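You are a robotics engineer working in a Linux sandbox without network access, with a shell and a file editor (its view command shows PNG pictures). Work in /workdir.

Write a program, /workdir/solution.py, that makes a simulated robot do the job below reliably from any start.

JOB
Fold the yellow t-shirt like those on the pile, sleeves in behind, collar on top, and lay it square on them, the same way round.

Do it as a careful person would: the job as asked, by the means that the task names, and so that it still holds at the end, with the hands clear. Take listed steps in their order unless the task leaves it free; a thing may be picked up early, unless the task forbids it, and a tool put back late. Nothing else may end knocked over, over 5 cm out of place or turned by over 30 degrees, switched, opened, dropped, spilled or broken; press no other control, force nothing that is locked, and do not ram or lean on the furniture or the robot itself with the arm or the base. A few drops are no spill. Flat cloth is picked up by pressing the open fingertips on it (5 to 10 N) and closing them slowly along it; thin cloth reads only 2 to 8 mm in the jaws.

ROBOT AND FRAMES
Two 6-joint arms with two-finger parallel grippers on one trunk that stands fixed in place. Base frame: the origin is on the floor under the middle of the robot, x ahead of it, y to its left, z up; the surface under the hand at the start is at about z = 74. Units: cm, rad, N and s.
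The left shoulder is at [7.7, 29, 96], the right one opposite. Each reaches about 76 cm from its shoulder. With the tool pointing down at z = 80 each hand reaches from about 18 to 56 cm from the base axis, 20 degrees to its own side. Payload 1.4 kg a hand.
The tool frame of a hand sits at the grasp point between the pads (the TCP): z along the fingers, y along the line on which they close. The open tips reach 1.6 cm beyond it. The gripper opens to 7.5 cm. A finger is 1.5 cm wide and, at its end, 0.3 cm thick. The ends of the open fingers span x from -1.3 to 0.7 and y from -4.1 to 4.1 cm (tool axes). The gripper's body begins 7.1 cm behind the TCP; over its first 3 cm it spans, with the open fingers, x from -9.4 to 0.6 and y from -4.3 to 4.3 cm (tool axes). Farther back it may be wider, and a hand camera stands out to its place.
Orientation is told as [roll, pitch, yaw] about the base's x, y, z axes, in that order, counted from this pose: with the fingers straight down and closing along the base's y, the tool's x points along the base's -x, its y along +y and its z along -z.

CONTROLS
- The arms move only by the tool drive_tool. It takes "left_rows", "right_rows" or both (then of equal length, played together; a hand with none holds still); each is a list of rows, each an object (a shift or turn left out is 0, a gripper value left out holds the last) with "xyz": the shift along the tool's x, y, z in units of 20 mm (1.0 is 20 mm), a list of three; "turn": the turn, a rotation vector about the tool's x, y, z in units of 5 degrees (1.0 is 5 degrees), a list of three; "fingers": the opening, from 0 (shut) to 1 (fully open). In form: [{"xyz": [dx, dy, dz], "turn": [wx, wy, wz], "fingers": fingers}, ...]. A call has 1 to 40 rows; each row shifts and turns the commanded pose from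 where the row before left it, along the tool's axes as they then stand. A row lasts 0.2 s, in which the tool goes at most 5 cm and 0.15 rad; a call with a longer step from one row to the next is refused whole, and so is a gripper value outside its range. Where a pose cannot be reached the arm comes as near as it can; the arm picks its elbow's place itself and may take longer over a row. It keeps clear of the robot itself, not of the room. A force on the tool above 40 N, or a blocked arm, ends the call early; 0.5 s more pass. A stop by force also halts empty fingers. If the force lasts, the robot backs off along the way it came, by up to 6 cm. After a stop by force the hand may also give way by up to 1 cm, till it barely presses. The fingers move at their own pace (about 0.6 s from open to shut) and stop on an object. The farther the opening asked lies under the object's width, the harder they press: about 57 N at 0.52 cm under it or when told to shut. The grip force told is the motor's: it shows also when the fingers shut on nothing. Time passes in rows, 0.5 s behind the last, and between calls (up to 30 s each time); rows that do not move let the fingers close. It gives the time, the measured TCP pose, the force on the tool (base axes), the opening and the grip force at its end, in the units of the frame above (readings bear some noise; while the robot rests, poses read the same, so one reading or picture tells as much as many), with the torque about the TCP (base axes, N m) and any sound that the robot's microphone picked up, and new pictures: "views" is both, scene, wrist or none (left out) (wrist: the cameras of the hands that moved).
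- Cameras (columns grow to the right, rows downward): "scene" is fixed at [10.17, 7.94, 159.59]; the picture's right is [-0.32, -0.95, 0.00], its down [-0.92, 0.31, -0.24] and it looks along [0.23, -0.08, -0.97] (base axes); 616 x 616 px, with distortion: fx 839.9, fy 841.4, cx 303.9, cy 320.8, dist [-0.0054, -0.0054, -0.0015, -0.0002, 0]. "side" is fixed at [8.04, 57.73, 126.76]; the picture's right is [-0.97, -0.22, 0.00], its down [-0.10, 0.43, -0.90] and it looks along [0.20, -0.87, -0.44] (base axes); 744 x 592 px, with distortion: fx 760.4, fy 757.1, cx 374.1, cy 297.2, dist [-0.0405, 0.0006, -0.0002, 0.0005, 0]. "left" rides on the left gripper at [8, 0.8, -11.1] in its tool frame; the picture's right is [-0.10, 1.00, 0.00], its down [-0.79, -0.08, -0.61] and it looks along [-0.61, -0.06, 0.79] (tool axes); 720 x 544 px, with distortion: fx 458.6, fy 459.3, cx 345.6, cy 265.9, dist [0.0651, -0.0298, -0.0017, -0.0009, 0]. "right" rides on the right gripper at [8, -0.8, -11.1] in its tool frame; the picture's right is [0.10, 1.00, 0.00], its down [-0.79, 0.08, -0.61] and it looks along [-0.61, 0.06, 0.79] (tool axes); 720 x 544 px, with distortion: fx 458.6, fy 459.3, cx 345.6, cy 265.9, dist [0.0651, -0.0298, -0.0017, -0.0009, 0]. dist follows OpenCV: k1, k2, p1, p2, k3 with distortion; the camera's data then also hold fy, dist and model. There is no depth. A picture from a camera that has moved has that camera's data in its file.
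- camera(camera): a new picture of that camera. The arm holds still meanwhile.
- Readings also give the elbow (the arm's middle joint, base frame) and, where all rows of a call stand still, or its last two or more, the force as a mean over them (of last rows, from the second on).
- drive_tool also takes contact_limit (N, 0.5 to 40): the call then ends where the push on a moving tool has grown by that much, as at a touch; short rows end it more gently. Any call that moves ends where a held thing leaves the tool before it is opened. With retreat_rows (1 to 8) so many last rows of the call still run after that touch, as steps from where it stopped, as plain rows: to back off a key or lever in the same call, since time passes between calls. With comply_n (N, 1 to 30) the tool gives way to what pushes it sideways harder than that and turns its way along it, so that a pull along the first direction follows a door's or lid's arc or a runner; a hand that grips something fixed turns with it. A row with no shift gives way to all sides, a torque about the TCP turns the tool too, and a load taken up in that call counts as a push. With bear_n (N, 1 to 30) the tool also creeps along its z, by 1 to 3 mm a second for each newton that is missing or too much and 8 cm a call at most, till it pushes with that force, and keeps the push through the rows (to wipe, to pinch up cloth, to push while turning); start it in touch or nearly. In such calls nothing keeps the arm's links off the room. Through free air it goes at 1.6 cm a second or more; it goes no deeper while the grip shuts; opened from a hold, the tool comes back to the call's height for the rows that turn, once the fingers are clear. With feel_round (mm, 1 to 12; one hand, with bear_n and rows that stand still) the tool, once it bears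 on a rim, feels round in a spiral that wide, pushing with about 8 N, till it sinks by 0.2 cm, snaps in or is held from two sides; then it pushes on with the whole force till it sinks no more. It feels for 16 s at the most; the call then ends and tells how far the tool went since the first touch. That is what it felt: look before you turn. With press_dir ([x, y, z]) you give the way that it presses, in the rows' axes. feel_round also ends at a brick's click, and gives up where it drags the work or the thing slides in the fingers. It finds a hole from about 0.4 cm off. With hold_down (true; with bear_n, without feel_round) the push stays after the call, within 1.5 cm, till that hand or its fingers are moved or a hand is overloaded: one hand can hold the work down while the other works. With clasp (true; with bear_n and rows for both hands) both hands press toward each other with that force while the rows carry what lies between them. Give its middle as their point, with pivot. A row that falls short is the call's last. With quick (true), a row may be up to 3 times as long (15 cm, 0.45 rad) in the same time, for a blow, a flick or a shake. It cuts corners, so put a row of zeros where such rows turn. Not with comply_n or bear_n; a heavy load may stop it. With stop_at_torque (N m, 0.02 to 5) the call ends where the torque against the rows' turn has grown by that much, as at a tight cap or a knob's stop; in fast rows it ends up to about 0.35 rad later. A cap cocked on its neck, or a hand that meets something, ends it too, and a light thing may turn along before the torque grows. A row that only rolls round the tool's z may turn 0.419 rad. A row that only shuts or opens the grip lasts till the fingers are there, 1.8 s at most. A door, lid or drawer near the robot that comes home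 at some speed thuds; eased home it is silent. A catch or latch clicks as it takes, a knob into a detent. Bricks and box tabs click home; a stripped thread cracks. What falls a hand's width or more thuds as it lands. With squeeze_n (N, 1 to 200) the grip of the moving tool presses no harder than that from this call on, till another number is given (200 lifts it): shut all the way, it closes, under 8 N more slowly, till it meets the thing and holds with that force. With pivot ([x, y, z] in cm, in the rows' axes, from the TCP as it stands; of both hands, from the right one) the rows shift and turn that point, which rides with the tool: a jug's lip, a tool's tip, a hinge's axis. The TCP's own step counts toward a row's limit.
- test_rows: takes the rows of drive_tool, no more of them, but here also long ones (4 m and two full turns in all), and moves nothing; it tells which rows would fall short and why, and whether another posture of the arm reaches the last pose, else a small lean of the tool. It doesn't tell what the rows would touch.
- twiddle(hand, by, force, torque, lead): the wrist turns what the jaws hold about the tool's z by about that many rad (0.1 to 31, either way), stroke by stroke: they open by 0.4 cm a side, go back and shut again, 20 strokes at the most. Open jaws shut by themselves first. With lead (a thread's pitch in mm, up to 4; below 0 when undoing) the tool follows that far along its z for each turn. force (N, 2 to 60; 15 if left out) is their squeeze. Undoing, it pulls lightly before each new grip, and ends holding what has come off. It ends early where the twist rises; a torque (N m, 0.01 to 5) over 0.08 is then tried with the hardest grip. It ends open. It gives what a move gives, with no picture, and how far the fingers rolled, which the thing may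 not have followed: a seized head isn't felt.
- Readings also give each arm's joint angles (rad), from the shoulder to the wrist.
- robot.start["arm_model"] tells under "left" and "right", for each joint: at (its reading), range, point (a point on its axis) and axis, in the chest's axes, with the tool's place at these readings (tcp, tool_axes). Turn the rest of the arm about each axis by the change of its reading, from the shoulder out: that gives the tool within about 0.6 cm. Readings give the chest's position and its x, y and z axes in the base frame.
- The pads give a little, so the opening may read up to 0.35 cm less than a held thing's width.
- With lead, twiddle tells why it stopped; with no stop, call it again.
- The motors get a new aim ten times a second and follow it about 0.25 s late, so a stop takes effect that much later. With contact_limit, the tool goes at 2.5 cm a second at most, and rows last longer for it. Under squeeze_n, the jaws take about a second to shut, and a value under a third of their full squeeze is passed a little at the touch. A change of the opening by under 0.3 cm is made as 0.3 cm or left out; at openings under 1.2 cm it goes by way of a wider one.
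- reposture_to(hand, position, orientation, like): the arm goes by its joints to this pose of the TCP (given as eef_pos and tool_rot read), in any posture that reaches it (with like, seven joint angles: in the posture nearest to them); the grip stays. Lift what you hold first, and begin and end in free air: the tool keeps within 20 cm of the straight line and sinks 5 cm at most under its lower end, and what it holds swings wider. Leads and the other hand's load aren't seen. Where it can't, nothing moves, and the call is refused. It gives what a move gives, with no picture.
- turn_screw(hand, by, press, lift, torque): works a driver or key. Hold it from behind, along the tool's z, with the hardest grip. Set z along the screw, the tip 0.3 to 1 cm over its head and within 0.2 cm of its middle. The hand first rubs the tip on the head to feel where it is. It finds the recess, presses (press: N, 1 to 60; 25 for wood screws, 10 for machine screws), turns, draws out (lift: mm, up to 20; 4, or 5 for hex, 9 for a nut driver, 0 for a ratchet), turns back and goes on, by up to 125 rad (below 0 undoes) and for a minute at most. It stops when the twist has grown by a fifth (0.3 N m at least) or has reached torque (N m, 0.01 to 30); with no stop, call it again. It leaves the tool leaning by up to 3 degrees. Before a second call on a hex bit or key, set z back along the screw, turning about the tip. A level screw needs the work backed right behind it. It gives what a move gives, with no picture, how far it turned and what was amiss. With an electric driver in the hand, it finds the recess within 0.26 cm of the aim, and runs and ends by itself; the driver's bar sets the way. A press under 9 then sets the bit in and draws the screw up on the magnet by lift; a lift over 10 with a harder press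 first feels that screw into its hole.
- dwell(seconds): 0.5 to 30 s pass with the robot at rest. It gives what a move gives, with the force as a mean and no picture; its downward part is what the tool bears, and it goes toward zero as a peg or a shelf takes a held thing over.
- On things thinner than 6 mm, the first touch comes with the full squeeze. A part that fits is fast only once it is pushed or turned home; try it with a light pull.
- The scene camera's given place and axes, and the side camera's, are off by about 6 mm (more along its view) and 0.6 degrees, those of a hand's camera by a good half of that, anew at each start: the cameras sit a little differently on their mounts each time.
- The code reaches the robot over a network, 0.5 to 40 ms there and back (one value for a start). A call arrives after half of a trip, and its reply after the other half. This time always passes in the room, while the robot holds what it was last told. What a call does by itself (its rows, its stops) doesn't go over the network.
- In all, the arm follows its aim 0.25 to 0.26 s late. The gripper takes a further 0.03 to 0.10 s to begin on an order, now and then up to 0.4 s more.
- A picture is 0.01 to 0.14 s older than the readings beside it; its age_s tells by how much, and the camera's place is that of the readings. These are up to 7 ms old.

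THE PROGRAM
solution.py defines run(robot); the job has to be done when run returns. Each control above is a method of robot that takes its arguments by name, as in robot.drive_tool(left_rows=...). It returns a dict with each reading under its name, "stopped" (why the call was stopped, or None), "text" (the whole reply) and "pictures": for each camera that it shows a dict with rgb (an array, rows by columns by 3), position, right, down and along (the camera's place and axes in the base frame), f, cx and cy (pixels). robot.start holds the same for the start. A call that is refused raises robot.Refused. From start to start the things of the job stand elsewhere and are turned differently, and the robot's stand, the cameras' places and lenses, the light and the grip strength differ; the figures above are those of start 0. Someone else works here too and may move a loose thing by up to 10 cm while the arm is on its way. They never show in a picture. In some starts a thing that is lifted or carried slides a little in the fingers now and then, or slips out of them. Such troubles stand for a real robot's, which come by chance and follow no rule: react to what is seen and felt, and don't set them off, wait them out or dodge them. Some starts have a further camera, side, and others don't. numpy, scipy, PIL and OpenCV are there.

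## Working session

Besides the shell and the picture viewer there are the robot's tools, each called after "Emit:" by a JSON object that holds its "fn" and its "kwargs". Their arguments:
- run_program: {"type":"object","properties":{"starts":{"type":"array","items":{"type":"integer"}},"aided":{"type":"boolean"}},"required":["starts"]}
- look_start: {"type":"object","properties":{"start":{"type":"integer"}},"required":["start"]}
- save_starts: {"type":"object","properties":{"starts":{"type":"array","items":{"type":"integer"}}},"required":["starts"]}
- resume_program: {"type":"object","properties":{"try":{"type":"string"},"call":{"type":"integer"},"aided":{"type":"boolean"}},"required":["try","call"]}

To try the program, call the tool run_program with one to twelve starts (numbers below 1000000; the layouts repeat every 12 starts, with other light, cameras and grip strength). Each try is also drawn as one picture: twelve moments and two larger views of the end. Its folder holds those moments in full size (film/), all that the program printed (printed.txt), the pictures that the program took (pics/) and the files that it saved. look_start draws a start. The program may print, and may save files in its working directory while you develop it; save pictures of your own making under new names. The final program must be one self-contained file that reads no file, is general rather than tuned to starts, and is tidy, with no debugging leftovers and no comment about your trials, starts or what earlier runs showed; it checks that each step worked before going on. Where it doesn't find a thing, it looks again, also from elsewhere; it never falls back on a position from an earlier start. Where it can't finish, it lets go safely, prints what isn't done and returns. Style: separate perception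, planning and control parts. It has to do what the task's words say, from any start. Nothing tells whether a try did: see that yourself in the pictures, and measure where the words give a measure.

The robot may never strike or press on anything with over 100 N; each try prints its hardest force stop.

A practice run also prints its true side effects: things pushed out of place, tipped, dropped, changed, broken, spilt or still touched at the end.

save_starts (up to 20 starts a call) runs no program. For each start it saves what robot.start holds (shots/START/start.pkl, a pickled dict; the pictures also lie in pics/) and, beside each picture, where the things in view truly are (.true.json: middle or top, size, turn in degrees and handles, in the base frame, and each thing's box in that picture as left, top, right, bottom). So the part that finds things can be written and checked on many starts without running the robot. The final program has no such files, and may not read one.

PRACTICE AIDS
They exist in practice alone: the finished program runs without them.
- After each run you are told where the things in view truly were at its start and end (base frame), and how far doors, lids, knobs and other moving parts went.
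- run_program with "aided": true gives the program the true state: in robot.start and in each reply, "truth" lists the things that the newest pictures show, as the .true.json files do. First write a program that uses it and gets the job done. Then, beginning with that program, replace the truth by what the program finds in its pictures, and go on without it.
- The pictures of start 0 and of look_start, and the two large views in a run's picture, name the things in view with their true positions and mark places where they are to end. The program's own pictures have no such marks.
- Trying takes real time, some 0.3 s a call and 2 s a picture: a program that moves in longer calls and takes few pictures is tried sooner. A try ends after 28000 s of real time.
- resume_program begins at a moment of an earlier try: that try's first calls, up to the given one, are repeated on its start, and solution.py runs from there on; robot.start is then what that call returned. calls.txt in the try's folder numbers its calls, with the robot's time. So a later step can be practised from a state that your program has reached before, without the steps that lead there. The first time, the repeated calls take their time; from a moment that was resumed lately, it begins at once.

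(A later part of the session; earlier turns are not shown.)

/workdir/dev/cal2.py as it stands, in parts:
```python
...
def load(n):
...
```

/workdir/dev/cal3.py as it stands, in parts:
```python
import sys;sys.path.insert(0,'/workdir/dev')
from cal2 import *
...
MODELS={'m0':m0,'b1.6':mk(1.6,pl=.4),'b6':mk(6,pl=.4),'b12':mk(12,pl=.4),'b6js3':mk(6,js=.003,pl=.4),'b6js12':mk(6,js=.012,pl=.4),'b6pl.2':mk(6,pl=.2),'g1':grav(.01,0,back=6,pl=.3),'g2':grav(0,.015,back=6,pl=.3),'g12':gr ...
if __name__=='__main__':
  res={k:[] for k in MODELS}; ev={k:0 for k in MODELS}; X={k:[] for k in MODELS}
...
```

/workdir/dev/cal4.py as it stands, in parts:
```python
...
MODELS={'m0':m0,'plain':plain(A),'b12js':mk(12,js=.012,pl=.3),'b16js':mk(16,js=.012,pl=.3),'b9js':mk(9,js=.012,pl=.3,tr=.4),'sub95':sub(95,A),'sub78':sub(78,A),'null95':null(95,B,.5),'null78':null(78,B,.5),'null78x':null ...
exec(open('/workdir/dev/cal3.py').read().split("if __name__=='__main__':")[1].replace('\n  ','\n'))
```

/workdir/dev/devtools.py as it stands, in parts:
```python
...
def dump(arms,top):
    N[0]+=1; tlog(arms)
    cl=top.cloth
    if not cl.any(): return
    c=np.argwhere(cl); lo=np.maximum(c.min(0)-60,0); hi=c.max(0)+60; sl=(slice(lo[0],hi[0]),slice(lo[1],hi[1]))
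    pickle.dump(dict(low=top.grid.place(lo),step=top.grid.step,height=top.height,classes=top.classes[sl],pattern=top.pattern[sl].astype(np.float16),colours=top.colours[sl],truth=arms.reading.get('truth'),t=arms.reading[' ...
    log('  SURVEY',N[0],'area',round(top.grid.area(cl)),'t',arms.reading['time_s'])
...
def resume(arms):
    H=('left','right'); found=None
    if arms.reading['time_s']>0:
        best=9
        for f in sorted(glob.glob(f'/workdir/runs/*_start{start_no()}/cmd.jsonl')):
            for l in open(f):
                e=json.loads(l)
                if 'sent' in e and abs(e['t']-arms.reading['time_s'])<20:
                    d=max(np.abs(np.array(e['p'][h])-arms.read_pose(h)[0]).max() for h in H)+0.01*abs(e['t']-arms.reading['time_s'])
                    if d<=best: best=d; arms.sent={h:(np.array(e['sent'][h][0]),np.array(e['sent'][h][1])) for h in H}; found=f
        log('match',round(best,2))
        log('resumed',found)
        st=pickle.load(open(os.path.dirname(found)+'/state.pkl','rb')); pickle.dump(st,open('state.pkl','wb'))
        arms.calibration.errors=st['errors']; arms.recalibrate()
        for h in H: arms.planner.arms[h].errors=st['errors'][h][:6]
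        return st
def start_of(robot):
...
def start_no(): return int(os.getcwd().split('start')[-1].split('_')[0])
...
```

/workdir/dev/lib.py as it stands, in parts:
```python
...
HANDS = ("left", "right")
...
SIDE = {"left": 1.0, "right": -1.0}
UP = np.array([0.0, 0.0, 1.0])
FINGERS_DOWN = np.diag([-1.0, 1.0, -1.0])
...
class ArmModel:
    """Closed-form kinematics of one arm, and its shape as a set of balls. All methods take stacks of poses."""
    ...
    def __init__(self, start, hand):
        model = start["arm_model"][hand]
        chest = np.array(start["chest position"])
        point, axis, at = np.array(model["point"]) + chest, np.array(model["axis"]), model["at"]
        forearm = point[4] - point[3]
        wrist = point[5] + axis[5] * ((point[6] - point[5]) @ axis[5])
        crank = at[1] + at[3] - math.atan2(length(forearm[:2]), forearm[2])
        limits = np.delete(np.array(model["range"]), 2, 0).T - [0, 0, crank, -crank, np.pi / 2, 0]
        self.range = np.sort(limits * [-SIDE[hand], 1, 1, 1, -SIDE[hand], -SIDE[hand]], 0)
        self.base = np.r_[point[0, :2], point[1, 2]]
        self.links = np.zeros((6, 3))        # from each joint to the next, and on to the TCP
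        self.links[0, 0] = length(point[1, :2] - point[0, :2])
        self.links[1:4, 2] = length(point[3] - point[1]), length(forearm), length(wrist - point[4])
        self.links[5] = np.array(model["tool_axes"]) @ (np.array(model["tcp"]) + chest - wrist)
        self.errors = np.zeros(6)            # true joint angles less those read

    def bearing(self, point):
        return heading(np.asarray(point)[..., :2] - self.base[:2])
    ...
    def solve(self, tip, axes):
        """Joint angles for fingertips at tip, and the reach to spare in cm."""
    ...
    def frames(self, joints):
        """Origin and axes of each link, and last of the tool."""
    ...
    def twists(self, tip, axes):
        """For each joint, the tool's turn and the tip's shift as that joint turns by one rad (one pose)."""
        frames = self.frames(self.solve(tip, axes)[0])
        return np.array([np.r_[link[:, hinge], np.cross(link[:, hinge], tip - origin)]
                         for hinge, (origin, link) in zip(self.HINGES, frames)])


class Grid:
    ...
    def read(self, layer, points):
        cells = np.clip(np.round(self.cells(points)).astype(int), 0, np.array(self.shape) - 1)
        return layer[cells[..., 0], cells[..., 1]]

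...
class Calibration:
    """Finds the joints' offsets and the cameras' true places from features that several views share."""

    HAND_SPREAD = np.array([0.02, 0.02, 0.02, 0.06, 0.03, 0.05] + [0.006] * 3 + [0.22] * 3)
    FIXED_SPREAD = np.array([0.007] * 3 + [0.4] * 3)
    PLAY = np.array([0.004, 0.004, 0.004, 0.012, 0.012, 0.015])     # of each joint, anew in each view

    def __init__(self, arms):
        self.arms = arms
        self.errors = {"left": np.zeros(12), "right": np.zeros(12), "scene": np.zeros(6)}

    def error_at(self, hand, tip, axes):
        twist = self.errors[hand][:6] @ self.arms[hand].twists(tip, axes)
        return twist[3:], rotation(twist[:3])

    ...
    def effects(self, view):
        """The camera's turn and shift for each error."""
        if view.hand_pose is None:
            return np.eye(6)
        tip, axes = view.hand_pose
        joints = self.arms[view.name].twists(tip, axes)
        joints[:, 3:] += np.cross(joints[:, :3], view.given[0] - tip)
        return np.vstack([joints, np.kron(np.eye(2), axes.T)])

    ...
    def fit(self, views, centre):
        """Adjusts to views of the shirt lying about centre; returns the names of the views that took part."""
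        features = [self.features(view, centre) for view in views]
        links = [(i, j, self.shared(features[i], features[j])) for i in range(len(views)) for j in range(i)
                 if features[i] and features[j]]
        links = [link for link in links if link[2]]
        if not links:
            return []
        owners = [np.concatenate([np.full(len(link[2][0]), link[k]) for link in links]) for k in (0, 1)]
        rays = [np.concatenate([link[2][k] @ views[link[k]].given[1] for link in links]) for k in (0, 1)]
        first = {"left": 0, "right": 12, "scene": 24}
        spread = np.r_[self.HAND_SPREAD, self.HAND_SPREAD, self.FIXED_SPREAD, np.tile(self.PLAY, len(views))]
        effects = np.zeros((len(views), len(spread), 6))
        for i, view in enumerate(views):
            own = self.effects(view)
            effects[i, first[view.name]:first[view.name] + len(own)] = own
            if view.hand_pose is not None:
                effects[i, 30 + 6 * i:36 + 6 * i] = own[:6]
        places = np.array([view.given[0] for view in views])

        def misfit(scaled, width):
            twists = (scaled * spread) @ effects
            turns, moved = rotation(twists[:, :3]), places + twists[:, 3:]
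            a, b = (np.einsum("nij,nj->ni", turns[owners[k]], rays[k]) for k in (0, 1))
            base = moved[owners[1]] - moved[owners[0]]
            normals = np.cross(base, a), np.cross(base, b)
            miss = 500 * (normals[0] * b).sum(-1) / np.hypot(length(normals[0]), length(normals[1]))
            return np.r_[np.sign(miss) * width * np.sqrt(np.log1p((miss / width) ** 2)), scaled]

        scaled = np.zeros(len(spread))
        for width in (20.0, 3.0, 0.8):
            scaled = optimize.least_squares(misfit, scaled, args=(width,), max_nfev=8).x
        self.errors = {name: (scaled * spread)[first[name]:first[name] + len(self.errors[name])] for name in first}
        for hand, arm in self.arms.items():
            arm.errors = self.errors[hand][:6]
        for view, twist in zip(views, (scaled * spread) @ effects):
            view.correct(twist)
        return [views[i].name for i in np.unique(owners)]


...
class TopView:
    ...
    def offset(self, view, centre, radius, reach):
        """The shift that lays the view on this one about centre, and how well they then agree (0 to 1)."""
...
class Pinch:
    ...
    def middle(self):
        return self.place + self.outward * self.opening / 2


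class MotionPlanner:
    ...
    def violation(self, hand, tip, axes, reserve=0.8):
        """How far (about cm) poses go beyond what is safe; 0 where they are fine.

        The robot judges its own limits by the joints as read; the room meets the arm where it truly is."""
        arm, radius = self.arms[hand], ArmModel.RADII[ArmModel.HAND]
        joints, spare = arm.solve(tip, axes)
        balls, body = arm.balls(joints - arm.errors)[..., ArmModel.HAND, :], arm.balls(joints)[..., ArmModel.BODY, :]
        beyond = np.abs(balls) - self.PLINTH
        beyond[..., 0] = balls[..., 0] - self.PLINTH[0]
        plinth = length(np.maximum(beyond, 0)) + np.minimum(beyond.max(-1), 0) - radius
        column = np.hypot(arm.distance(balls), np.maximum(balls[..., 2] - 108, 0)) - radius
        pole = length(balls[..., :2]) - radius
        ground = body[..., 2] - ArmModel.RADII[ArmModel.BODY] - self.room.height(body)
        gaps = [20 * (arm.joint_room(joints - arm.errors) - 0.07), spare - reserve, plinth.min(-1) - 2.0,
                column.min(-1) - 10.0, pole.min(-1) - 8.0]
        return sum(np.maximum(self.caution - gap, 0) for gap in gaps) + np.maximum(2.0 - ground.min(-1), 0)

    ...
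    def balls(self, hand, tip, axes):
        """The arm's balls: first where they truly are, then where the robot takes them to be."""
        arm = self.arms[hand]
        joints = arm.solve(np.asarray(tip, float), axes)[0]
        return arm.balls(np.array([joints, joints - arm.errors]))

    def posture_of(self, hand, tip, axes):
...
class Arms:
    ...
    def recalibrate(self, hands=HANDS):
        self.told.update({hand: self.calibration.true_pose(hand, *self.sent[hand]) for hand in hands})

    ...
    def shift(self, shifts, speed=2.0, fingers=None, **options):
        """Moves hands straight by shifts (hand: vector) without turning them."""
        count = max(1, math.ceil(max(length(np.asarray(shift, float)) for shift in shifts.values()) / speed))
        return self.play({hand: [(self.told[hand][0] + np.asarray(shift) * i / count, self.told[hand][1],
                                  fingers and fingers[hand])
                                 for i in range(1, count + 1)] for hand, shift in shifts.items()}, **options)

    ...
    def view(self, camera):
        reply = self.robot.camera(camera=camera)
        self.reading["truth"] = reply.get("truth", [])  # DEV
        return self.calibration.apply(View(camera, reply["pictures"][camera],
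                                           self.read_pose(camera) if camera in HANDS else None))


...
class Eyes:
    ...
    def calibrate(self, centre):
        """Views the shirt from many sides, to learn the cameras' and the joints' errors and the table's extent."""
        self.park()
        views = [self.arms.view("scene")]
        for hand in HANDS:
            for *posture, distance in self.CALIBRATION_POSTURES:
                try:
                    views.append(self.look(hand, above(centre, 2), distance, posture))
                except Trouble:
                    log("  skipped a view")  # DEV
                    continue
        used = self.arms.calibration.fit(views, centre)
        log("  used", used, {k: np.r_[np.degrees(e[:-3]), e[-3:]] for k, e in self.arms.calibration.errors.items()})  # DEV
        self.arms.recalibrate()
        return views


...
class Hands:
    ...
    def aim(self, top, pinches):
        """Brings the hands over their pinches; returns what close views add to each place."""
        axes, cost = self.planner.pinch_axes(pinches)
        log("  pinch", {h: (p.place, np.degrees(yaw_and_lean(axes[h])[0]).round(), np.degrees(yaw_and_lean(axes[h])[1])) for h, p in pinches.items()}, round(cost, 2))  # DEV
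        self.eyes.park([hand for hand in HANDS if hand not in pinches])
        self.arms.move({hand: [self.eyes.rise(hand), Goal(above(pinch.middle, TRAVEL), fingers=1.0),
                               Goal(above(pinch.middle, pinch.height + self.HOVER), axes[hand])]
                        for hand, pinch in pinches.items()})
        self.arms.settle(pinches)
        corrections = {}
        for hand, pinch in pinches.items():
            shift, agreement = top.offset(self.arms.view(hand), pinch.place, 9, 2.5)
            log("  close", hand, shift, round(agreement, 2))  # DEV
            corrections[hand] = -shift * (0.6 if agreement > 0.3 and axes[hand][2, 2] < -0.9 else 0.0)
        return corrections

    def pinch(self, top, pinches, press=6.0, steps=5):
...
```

```bash
cd /workdir; cat > dev/cal5.py <<'E'
import sys;sys.path.insert(0,'/workdir/dev')
from cal3 import *
def sub(ref=(31,13,92),sp=(.012,.012,.02,.05,.025,.05),tr=0.2,pl=.3,k1=0,k2=0):
    def m(a,tip,axes):
        tw=a.twists(tip,axes); t=tw.copy(); t[:,3:]-=a.twists(np.array(ref,float)*[1,np.sign(a.base[1]),1],FINGERS_DOWN)[:,3:]
        fr=a.frames(a.solve(tip,axes)[0]); com=tip-12*axes[:,2]-2*axes[:,0]; tq=np.array([np.cross(com-fr[j][0],-UP)@tw[j,:3] for j in range(6)])
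        return np.vstack([t*np.array(sp)[:,None],np.c_[np.zeros((3,3)),np.eye(3)]*tr,tw[1:3]*tq[1:3,None]/40*k1,tw[3:5]*np.tanh(tq[3:5,None]/6)*k2]),tw*PL*pl
    return m
MODELS={'m0':sub(),'x42':sub((42,13,92)),'y28':sub((38,28,88)),'y0':sub((31,0,92)),'tr.1':sub(tr=.1),'tr.4':sub(tr=.4),'sp2':sub(sp=(.025,.025,.04,.05,.04,.05)),'sp3':sub(sp=(.006,.012,.02,.05,.025,.05)),'pl.15':sub(pl=.15),'k1':sub(k1=.01,pl=.15),'k2':sub(k2=.006,pl=.15)}
exec(open('/workdir/dev/cal3.py').read().split("if __name__=='__main__':")[1].replace('\n  ','\n'))
E
time python3 dev/cal5.py | awk '/rms/ || NR<4 || NR>27'
```

```text
m0 0 rms 0.59 p90 1.0 84 
   mean [ 0.2  0.3  0.2  0.1 -0.  -0.1 -0.   0.1  0.1  0.   0.   0.   0. ] 
   sd   [0.5 0.3 0.4 1.1 0.9 0.8 0.5 1.5 0.5 0.  0.  0.  0. ]
x42 -38 rms 0.59 p90 0.99 84 
y28 -54 rms 0.61 p90 1.07 84 
y0 96 rms 0.58 p90 0.97 84 
tr.1 62 rms 0.62 p90 0.98 84 
tr.4 -24 rms 0.58 p90 1.05 84 
sp2 51 rms 0.59 p90 0.98 84 
sp3 -2 rms 0.58 p90 1.0 84 
pl.15 -134 rms 0.57 p90 0.99 84 
k1 -129 rms 0.57 p90 1.0 84 
   mean [ 0.2  0.2  0.   0.  -0.  -0.1 -0.   0.1  0.1  0.2  0.3  0.   0. ] 
   sd   [0.6 0.3 0.3 1.1 1.  0.9 0.4 1.4 0.4 0.4 0.6 0.  0. ]
k2 -121 rms 0.58 p90 1.0 84 
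   mean [ 0.2  0.4  0.2  0.  -0.1 -0.1 -0.   0.1  0.1  0.   0.   0.1  0.3] 
   sd   [0.6 0.3 0.4 1.1 1.  0.9 0.5 1.6 0.5 0.  0.  0.3 0.3]
real	0m57.665s
user	1m52.977s
sys	0m0.317s
```

```bash
cd /workdir; python3 - <<'E'
def sub(p,*pairs):
    s=open(p).read()
    for a,b in pairs:
        assert a in s,(p,a)
        s=s.replace(a,b)
    open(p,'w').write(s)
open('/workdir/tools/sub.py','w').write('''def sub(p,*pairs):
    s=open(p).read()
    for a,b in pairs:
        assert a in s,(p,a)
        s=s.replace(a,b)
    open(p,'w').write(s)
''')
sub('src/b_cameras.py',
("""    HAND_SPREAD = np.array([0.02, 0.02, 0.02, 0.06, 0.03, 0.05] + [0.006] * 3 + [0.22] * 3)
""","""    # An arm's errors: six joint offsets, a shift of the whole arm, and its camera's turn and shift.
    HAND_SPREAD = np.array([0.008, 0.006, 0.012, 0.05, 0.025, 0.045] + [0.25] * 3 + [0.006] * 3 + [0.22] * 3)
"""),
("np.array([0.004, 0.004, 0.004, 0.012, 0.012, 0.015]) ","np.array([0.001, 0.001, 0.001, 0.003, 0.003, 0.004]) "),
("""        self.errors = {"left": np.zeros(12), "right": np.zeros(12), "scene": np.zeros(6)}

    def error_at(self, hand, tip, axes):
        twist = self.errors[hand][:6] @ self.arms[hand].twists(tip, axes)
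""","""        self.errors = {"left": np.zeros(15), "right": np.zeros(15), "scene": np.zeros(6)}
        # In the middle of its range an arm's fingertips are about right, whatever its joints' offsets.
        self.middle = {hand: arm.twists(np.array([40.0, 24 * SIDE[hand], 90.0]), FINGERS_DOWN) * [0, 0, 0, 1, 1, 1]
                       for hand, arm in arms.items()}

    def adopt(self, errors):
        self.errors = errors
        for hand, arm in self.arms.items():
            arm.errors = errors[hand][:6]
            arm.offset = errors[hand][6:9] - arm.errors @ self.middle[hand][:, 3:]

    def twists(self, hand, tip, axes):
        return np.vstack([self.arms[hand].twists(tip, axes) - self.middle[hand], np.eye(6)[3:]])

    def error_at(self, hand, tip, axes):
        twist = self.errors[hand][:9] @ self.twists(hand, tip, axes)
"""),
("joints = self.arms[view.name].twists(tip, axes)","joints = self.twists(view.name, tip, axes)"),
('first = {"left": 0, "right": 12, "scene": 24}','first = {"left": 0, "right": 15, "scene": 30}'),
("effects[i, 30 + 6 * i:36 + 6 * i] = own[:6]","effects[i, 36 + 6 * i:42 + 6 * i] = own[:6] + self.middle[view.name]"),
("""        self.errors = {name: (scaled * spread)[first[name]:first[name] + len(self.errors[name])] for name in first}
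        for hand, arm in self.arms.items():
            arm.errors = self.errors[hand][:6]
""","""        self.adopt({name: (scaled * spread)[first[name]:first[name] + len(self.errors[name])] for name in first})
"""))
sub('src/a_geometry.py',("""        self.errors = np.zeros(6)            # true joint angles less those read
""","""        self.errors = np.zeros(6)            # true joint angles less those read
        self.offset = np.zeros(3)            # true place less that which these angles give
"""))
sub('src/d_motion.py',("""        joints, spare = arm.solve(tip, axes)
        balls, body = arm.balls(joints - arm.errors)[..., ArmModel.HAND, :], arm.balls(joints)[..., ArmModel.BODY, :]
""","""        joints, spare = arm.solve(tip - arm.offset, axes)
        balls = arm.balls(joints - arm.errors)[..., ArmModel.HAND, :]
        body = arm.balls(joints)[..., ArmModel.BODY, :] + arm.offset
"""),
("""        joints = arm.solve(np.asarray(tip, float), axes)[0]
        return arm.balls(np.array([joints, joints - arm.errors]))
""","""        joints = arm.solve(tip - arm.offset, axes)[0]
        return np.array([arm.balls(joints) + arm.offset, arm.balls(joints - arm.errors)])
"""))
sub('src/g_skills.py',("top.offset(self.arms.view(hand), pinch.place, 9, 2.5)","top.offset(self.arms.view(hand), pinch.place, 8, 2.5)"),
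("-shift * (0.6 if agreement > 0.3 and axes[hand][2, 2] < -0.9 else 0.0)","-shift * np.clip(4 * agreement - 0.8, 0, 0.9)"),
("{k: np.r_[np.degrees(e[:-3]), e[-3:]] for k, e in","{k: np.r_[np.degrees(e[:6]), e[6:9]] if len(e) > 6 else np.r_[np.degrees(e[:3]), e[3:]] for k, e in"))
sub('dev/devtools.py',("""        arms.calibration.errors=st['errors']; arms.recalibrate()
        for h in H: arms.planner.arms[h].errors=st['errors'][h][:6]
""","""        if len(st['errors']['left'])==12: st['errors']=pickle.load(open(f'/workdir/dev/err{start_no()}.pkl','rb'))
        arms.calibration.adopt(st['errors']); arms.recalibrate()
"""))
E
python3 tools/build.py lib; cat > dev/cal6.py <<'E'
import sys;sys.path.insert(0,'/workdir/dev')
from cal2 import load
from lib import *
for n in range(10):
    am,chest,views,links,c=load(n); M={h:ArmModel({'arm_model':am,'chest position':chest},h) for h in HANDS}; cal=Calibration(M)
    L={(i,j):l for i,j,l in links}; it=iter(range(99)); cal.features=lambda v,c:(next(it),); cal.shared=lambda a,b:L.get((a[0],b[0]))
    t=time.time(); cal.fit(views,c); pickle.dump(cal.errors,open(f'/workdir/dev/err{n}.pkl','wb'))
    print(n,round(time.time()-t,1),*[np.r_[np.degrees(cal.errors[h][:6]),cal.errors[h][6:9]] for h in HANDS],np.degrees(cal.errors['scene'][:3]),cal.errors['scene'][3:])
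E
python3 dev/cal6.py
```

```text
0 1.4 [ 0.2 -0.   0.6  3.5  0.8  4.7  0.   0.3 -0.2] [ 0.2  0.3  0.5  0.1  1.3 -0.3 -0.2 -0.2  0. ] [-0.4 -0.3 -0.1] [ 0.4 -0.2  0.5]
1 1.5 [ 0.3  0.2  0.2 -3.2  0.9  1.8  0.   0.   0.1] [-0.   0.1  0.  -2.5 -0.7 -0.8 -0.   0.  -0.1] [-0.3  0.1 -0.1] [-0.  -0.2  0.1]
2 1.4 [-0.2  0.   0.   3.8 -1.6 -3.2 -0.1  0.1  0.3] [ 0.2  0.1  0.1 -4.5  1.5  2.6 -0.  -0.1 -0.1] [-0.3 -0.3 -0.1] [ 0.3 -0.1 -0.6]
3 1.3 [-0.1  0.1  0.5  3.2 -0.7  1.1  0.   0.2  0. ] [ 0.2 -0.1 -0.4 -4.3  1.1  1.1 -0.1 -0.2 -0. ] [ 0.1 -0.2  0.1] [ 0.1  0.1 -0.1]
4 1.7 [ 0.1  0.2  0.1 -3.5 -0.4 -1.6  0.   0.1 -0.1] [ 0.3 -0.   0.1  3.1  1.7 -1.9 -0.1 -0.2  0.2] [ 0.3 -0.  -0.3] [ 0.2  0.2 -0.2]
5 2.0 [-0.4  0.1  0.   2.7  0.3  1.9 -0.1  0.1  0.2] [-0.2  0.   0.1 -2.1 -1.8 -1.5  0.2  0.  -0.2] [-0.5 -0.1 -0.1] [-0.  -0.3  0. ]
6 1.7 [ 0.4  0.2  0.4  2.   1.5 -3.   0.   0.1  0.1] [-0.   0.1  0.5  3.3 -0.3 -3.3 -0.1 -0.2  0. ] [ 0.4  0.1 -0.1] [ 0.   0.3 -0.2]
7 1.3 [-0.6  0.1  0.4  2.5 -3.5  0.4 -0.1  0.3  0.2] [ 0.3 -0.1  0.4  0.7 -1.3 -4.  -0.  -0.2 -0. ] [-0.2  0.1  0. ] [ 0.2 -0.2 -0.4]
8 1.5 [0.2 0.1 0.2 4.7 1.1 1.6 0.  0.1 0. ] [-0.2  0.   0.4 -1.3  0.1  0.2  0.  -0.2 -0.1] [ 0.3 -0.1  0.1] [-0.1  0.2  0.3]
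9 1.6 [ 0.3  0.1 -0.1  1.2 -0.4 -4.6  0.   0.   0.2] [-0.5  0.1 -0.  -5.2 -0.4  0.5  0.1 -0.  -0.1] [-0.1  0.4  0. ] [-0.4 -0.  -0.1]
```

```bash
cd /workdir; ls; wc -l src/*.py exp/*.py dev/*.py tools/*; cat src/a_geometry.py
```

```text
dev
exp
pics
runs
shots
solution.py
src
start0
tools
v
   227 src/a_geometry.py
   182 src/b_cameras.py
   126 src/c1_scene.py
   117 src/c2_shirt.py
   210 src/d_motion.py
   121 src/f_control.py
   121 src/g_skills.py
    16 exp/calib.py
   161 exp/common.py
    17 exp/e1.py
    16 exp/e10.py
     5 exp/e11.py
    10 exp/e12.py
     7 exp/e13.py
    16 exp/e14.py
    16 exp/e15.py
    18 exp/e2.py
    30 exp/e3.py
    37 exp/e4.py
    11 exp/e5.py
    14 exp/e6.py
    15 exp/e7.py
    14 exp/e8.py
     8 exp/e9.py
    48 dev/ba.py
    52 dev/ba2.py
    68 dev/ba3.py
    68 dev/cal2.py
    37 dev/cal3.py
    24 dev/cal4.py
    10 dev/cal5.py
     8 dev/cal6.py
    31 dev/cam.py
    13 dev/chk.py
   136 dev/ctl.py
    28 dev/dbg1.py
    57 dev/devtools.py
    44 dev/fake.py
    20 dev/fit_test.py
    28 dev/fitcol.py
    25 dev/fitcol2.py
    36 dev/fitcol3.py
    38 dev/kin.py
  1106 dev/lib.py
    36 dev/match.py
    23 dev/reach.py
    13 dev/shifts.py
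    19 dev/site.py
    16 dev/site2.py
    26 dev/t.py
    11 tools/build.py
     4 tools/last.sh
     8 tools/pick.py
     3 tools/pics.sh
    20 tools/sheet.py
     3 tools/show.sh
     6 tools/sub.py
    28 tools/tops.py
  3608 total
import math
from dataclasses import dataclass

import cv2
import numpy as np
from scipy import ndimage, optimize
from scipy.spatial import cKDTree
from scipy.spatial.distance import cdist
from scipy.spatial.transform import Rotation

cv2.setNumThreads(1)

# ======================================================================================
# Geometry (base frame, cm and rad)
# ======================================================================================

HANDS = ("left", "right")
OTHER = {"left": "right", "right": "left"}
SIDE = {"left": 1.0, "right": -1.0}
UP = np.array([0.0, 0.0, 1.0])
FINGERS_DOWN = np.diag([-1.0, 1.0, -1.0])
TIP = 1.6          # the fingertips reach this far beyond the TCP
JAW = 7.5          # widest opening
TABLE_Z = 74.0
TRAVEL = 13.0      # at this height the fingertips pass over all that lies on the table


class Trouble(Exception):
    """A step did not work; the caller looks again and tries anew."""


def unit(v):
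    v = np.asarray(v, float)
    return v / np.maximum(np.linalg.norm(v, axis=-1, keepdims=True), 1e-9)


def length(v):
    return np.linalg.norm(v, axis=-1)


def wrap(angle):
    return (angle + np.pi) % (2 * np.pi) - np.pi


def heading(v):
    v = np.asarray(v)
    return np.arctan2(v[..., 1], v[..., 0])


def direction(angle):
    return np.stack([np.cos(angle), np.sin(angle)], -1)


def left_of(v):
    v = np.asarray(v)
    return np.stack([-v[..., 1], v[..., 0]], -1)


def above(xy, height):
    """Points at a height over the table."""
    xy = np.asarray(xy, float)[..., :2]
    return np.concatenate([xy, np.broadcast_to(TABLE_Z + np.asarray(height), xy.shape[:-1])[..., None]], -1)


def rotation(vector):
    vector = np.asarray(vector, float)
    return Rotation.from_rotvec(vector.reshape(-1, 3)).as_matrix().reshape(vector.shape + (3,))


def rotation_vector(matrix):
    return Rotation.from_matrix(matrix).as_rotvec()


def tool_axes(yaw, lean):
    """Fingers down, turned by yaw, then leaned so that they point toward the level vector lean."""
    yaw, lean = np.asarray(yaw, float), np.asarray(lean, float)
    tilt = np.stack([lean[..., 1], -lean[..., 0], np.zeros(lean.shape[:-1])], -1)
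    return rotation(tilt) @ rotation(yaw[..., None] * UP) @ FINGERS_DOWN


def yaw_and_lean(axes):
    """The inverse of tool_axes."""
    fingers = axes[:, 2]
    lean = unit(fingers[:2]) * math.acos(np.clip(-fingers[2], -1, 1))
    upright = rotation([-lean[1], lean[0], 0.0]) @ axes
    return math.atan2(-upright[1, 0], -upright[0, 0]), lean


class ArmModel:
    """Closed-form kinematics of one arm, and its shape as a set of balls. All methods take stacks of poses."""

    HINGES = 2, 1, 1, 1, 0, 2        # each joint turns about this axis of its link
    # link (1 upper arm, 2 forearm, 3 wrist, 6 tool), centre in that link's axes, radius
    BALLS = np.array([
        [1, 0.0, 0.0, 17.0, 4.0], [2, 0.0, 0.0, 0.0, 5.1], [2, -4.0, 0.2, 8.1, 4.2], [2, 0.2, 0.8, 15.6, 3.8],
        [3, 3.5, 0.0, -1.0, 3.5], [3, -10.5, 0.0, 8.4, 2.8], [3, -10.5, 0.2, 13.5, 2.0], [3, -11.0, -1.0, 2.5, 2.2],
        [3, -5.0, 0.0, 7.5, 2.0], [3, 0.2, 0.9, 7.5, 1.5],
        [6, -3.5, 0.0, -11.5, 3.5], [6, -1.5, 3.0, -8.6, 2.0], [6, -1.5, -3.0, -8.6, 2.0],
        [6, -8.5, 4.0, -7.8, 2.0], [6, -8.5, -3.5, -7.8, 2.0], [6, 8.2, 0.0, -13.0, 1.7], [6, 3.0, 0.0, -14.0, 1.5],
        [6, -3.0, 3.5, -3.8, 1.8], [6, -3.0, -3.5, -3.8, 1.8], [6, 0.0, 3.0, 0.0, 1.2], [6, 0.0, -3.0, 0.0, 1.2]])
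    RADII = BALLS[:, 4]
    BODY = slice(1, 17)      # from the elbow on, without the fingers
    HAND = slice(4, None)

    def __init__(self, start, hand):
        model = start["arm_model"][hand]
        chest = np.array(start["chest position"])
        point, axis, at = np.array(model["point"]) + chest, np.array(model["axis"]), model["at"]
        forearm = point[4] - point[3]
        wrist = point[5] + axis[5] * ((point[6] - point[5]) @ axis[5])
        crank = at[1] + at[3] - math.atan2(length(forearm[:2]), forearm[2])
        limits = np.delete(np.array(model["range"]), 2, 0).T - [0, 0, crank, -crank, np.pi / 2, 0]
        self.range = np.sort(limits * [-SIDE[hand], 1, 1, 1, -SIDE[hand], -SIDE[hand]], 0)
        self.base = np.r_[point[0, :2], point[1, 2]]
        self.links = np.zeros((6, 3))        # from each joint to the next, and on to the TCP
        self.links[0, 0] = length(point[1, :2] - point[0, :2])
        self.links[1:4, 2] = length(point[3] - point[1]), length(forearm), length(wrist - point[4])
        self.links[5] = np.array(model["tool_axes"]) @ (np.array(model["tcp"]) + chest - wrist)
        self.errors = np.zeros(6)            # true joint angles less those read
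        self.offset = np.zeros(3)            # true place less that which these angles give

    def bearing(self, point):
        return heading(np.asarray(point)[..., :2] - self.base[:2])

    def distance(self, point):
        return length(np.asarray(point)[..., :2] - self.base[:2])

    def solve(self, tip, axes):
        """Joint angles for fingertips at tip, and the reach to spare in cm."""
        upper, fore, neck = self.links[1:4, 2]
        fingers = axes[..., 2]
        wrist = tip - TIP * fingers - axes @ self.links[5]
        bearing = self.bearing(wrist)
        out = np.stack([np.cos(bearing), np.sin(bearing), 0 * bearing], -1)
        pitch = np.arctan2((fingers * out).sum(-1), fingers[..., 2]) % (2 * np.pi)
        radius = self.distance(wrist) - self.links[0, 0] - neck * np.sin(pitch)
        rise = wrist[..., 2] - self.base[2] - neck * np.cos(pitch)
        span = np.hypot(radius, rise)
        bend = np.arccos(np.clip((span ** 2 - upper ** 2 - fore ** 2) / (2 * upper * fore), -1, 1))
        shoulder = np.arctan2(radius, rise) - np.arctan2(fore * np.sin(bend), upper + fore * np.cos(bend))
        hinge = np.cos(pitch)[..., None] * out - np.sin(pitch)[..., None] * UP
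        roll = np.arctan2((axes[..., 0] * np.cross(fingers, hinge)).sum(-1), (axes[..., 0] * hinge).sum(-1))
        swing = np.arcsin(np.clip((fingers * np.cross(out, UP)).sum(-1), -1, 1))
        return np.stack([bearing, shoulder, bend, pitch - shoulder - bend, swing, roll], -1), upper + fore - span

    def frames(self, joints):
        """Origin and axes of each link, and last of the tool."""
        origin, axes, frames = self.base, np.broadcast_to(np.eye(3), joints.shape[:-1] + (3, 3)), []
        for hinge, link, angle in zip(self.HINGES, self.links, np.moveaxis(joints, -1, 0)):
            i, j, sin, cos = (hinge + 1) % 3, (hinge + 2) % 3, np.sin(angle)[..., None], np.cos(angle)[..., None]
            axes = axes.copy()
            axes[..., i], axes[..., j] = cos * axes[..., i] + sin * axes[..., j], cos * axes[..., j] - sin * axes[..., i]
            frames.append((origin, axes))
            origin = origin + axes @ link
        return frames + [(origin, axes)]

    def balls(self, joints):
        return np.concatenate([origin[..., None, :] + self.BALLS[self.BALLS[:, 0] == i, 1:4] @ np.swapaxes(axes, -1, -2)
                               for i, (origin, axes) in enumerate(self.frames(joints))], -2)

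    def joint_room(self, joints):
        return np.minimum(joints - self.range[0], self.range[1] - joints).min(-1)

    def twists(self, tip, axes):
        """For each joint, the tool's turn and the tip's shift as that joint turns by one rad (one pose)."""
        frames = self.frames(self.solve(tip, axes)[0])
        return np.array([np.r_[link[:, hinge], np.cross(link[:, hinge], tip - origin)]
                         for hinge, (origin, link) in zip(self.HINGES, frames)])


class Grid:
    """Square cells on the table; the first index runs along x, the second along y."""

    def __init__(self, low, high, step):
        self.low, self.step = np.asarray(low, float)[:2], step
        self.shape = tuple(np.round((np.asarray(high)[:2] - self.low) / step).astype(int))

    @classmethod
    def around(cls, centre, radius, step):
        return cls(np.asarray(centre)[:2] - radius, np.asarray(centre)[:2] + radius, step)

    def points(self):
        return self.place(np.moveaxis(np.indices(self.shape), 0, -1))

    def place(self, cells):
        return self.low + self.step * np.asarray(cells)

    def cells(self, points):
        return (np.asarray(points)[..., :2] - self.low) / self.step

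    def read(self, layer, points):
        cells = np.clip(np.round(self.cells(points)).astype(int), 0, np.array(self.shape) - 1)
        return layer[cells[..., 0], cells[..., 1]]

    def sample(self, layer, points):
        """Like read, but between the cells too."""
        cells = self.cells(points)
        values = ndimage.map_coordinates(layer, cells.reshape(-1, 2).T, order=1, mode="nearest", output=float)
        return values.reshape(cells.shape[:-1])

    def fill(self, polygon):
        corners = np.round(self.cells(polygon)[:, ::-1] * 16).astype(np.int32)
        return cv2.fillPoly(np.zeros(self.shape, np.uint8), [corners], 1, shift=4) > 0

    def hull(self, points):
        return self.fill(cv2.convexHull(points.astype(np.float32))[:, 0])

    def outline(self, mask):
        """The outer edge of the mask's largest part, counter-clockwise."""
        contours = cv2.findContours(mask.astype(np.uint8), cv2.RETR_EXTERNAL, cv2.CHAIN_APPROX_NONE)[0]
        return self.place(max(contours, key=cv2.contourArea)[:, 0, ::-1])

    def depth(self, mask):
        """Distance from the mask's edge: positive inside, negative outside."""
        inside, outside = (cv2.distanceTransform(part.astype(np.uint8), cv2.DIST_L2, 5) for part in (mask, ~mask))
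        return (np.clip(inside - 0.5, 0, 1e4) - np.clip(outside - 0.5, 0, 1e4)) * self.step

    def grow(self, mask, by):
        return self.depth(mask) > -by

    def area(self, mask):
        return mask.sum() * self.step ** 2


def largest_part(mask):
    labels, count = ndimage.label(mask)
    return labels == 1 + np.bincount(labels.ravel())[1:].argmax() if count else mask
```

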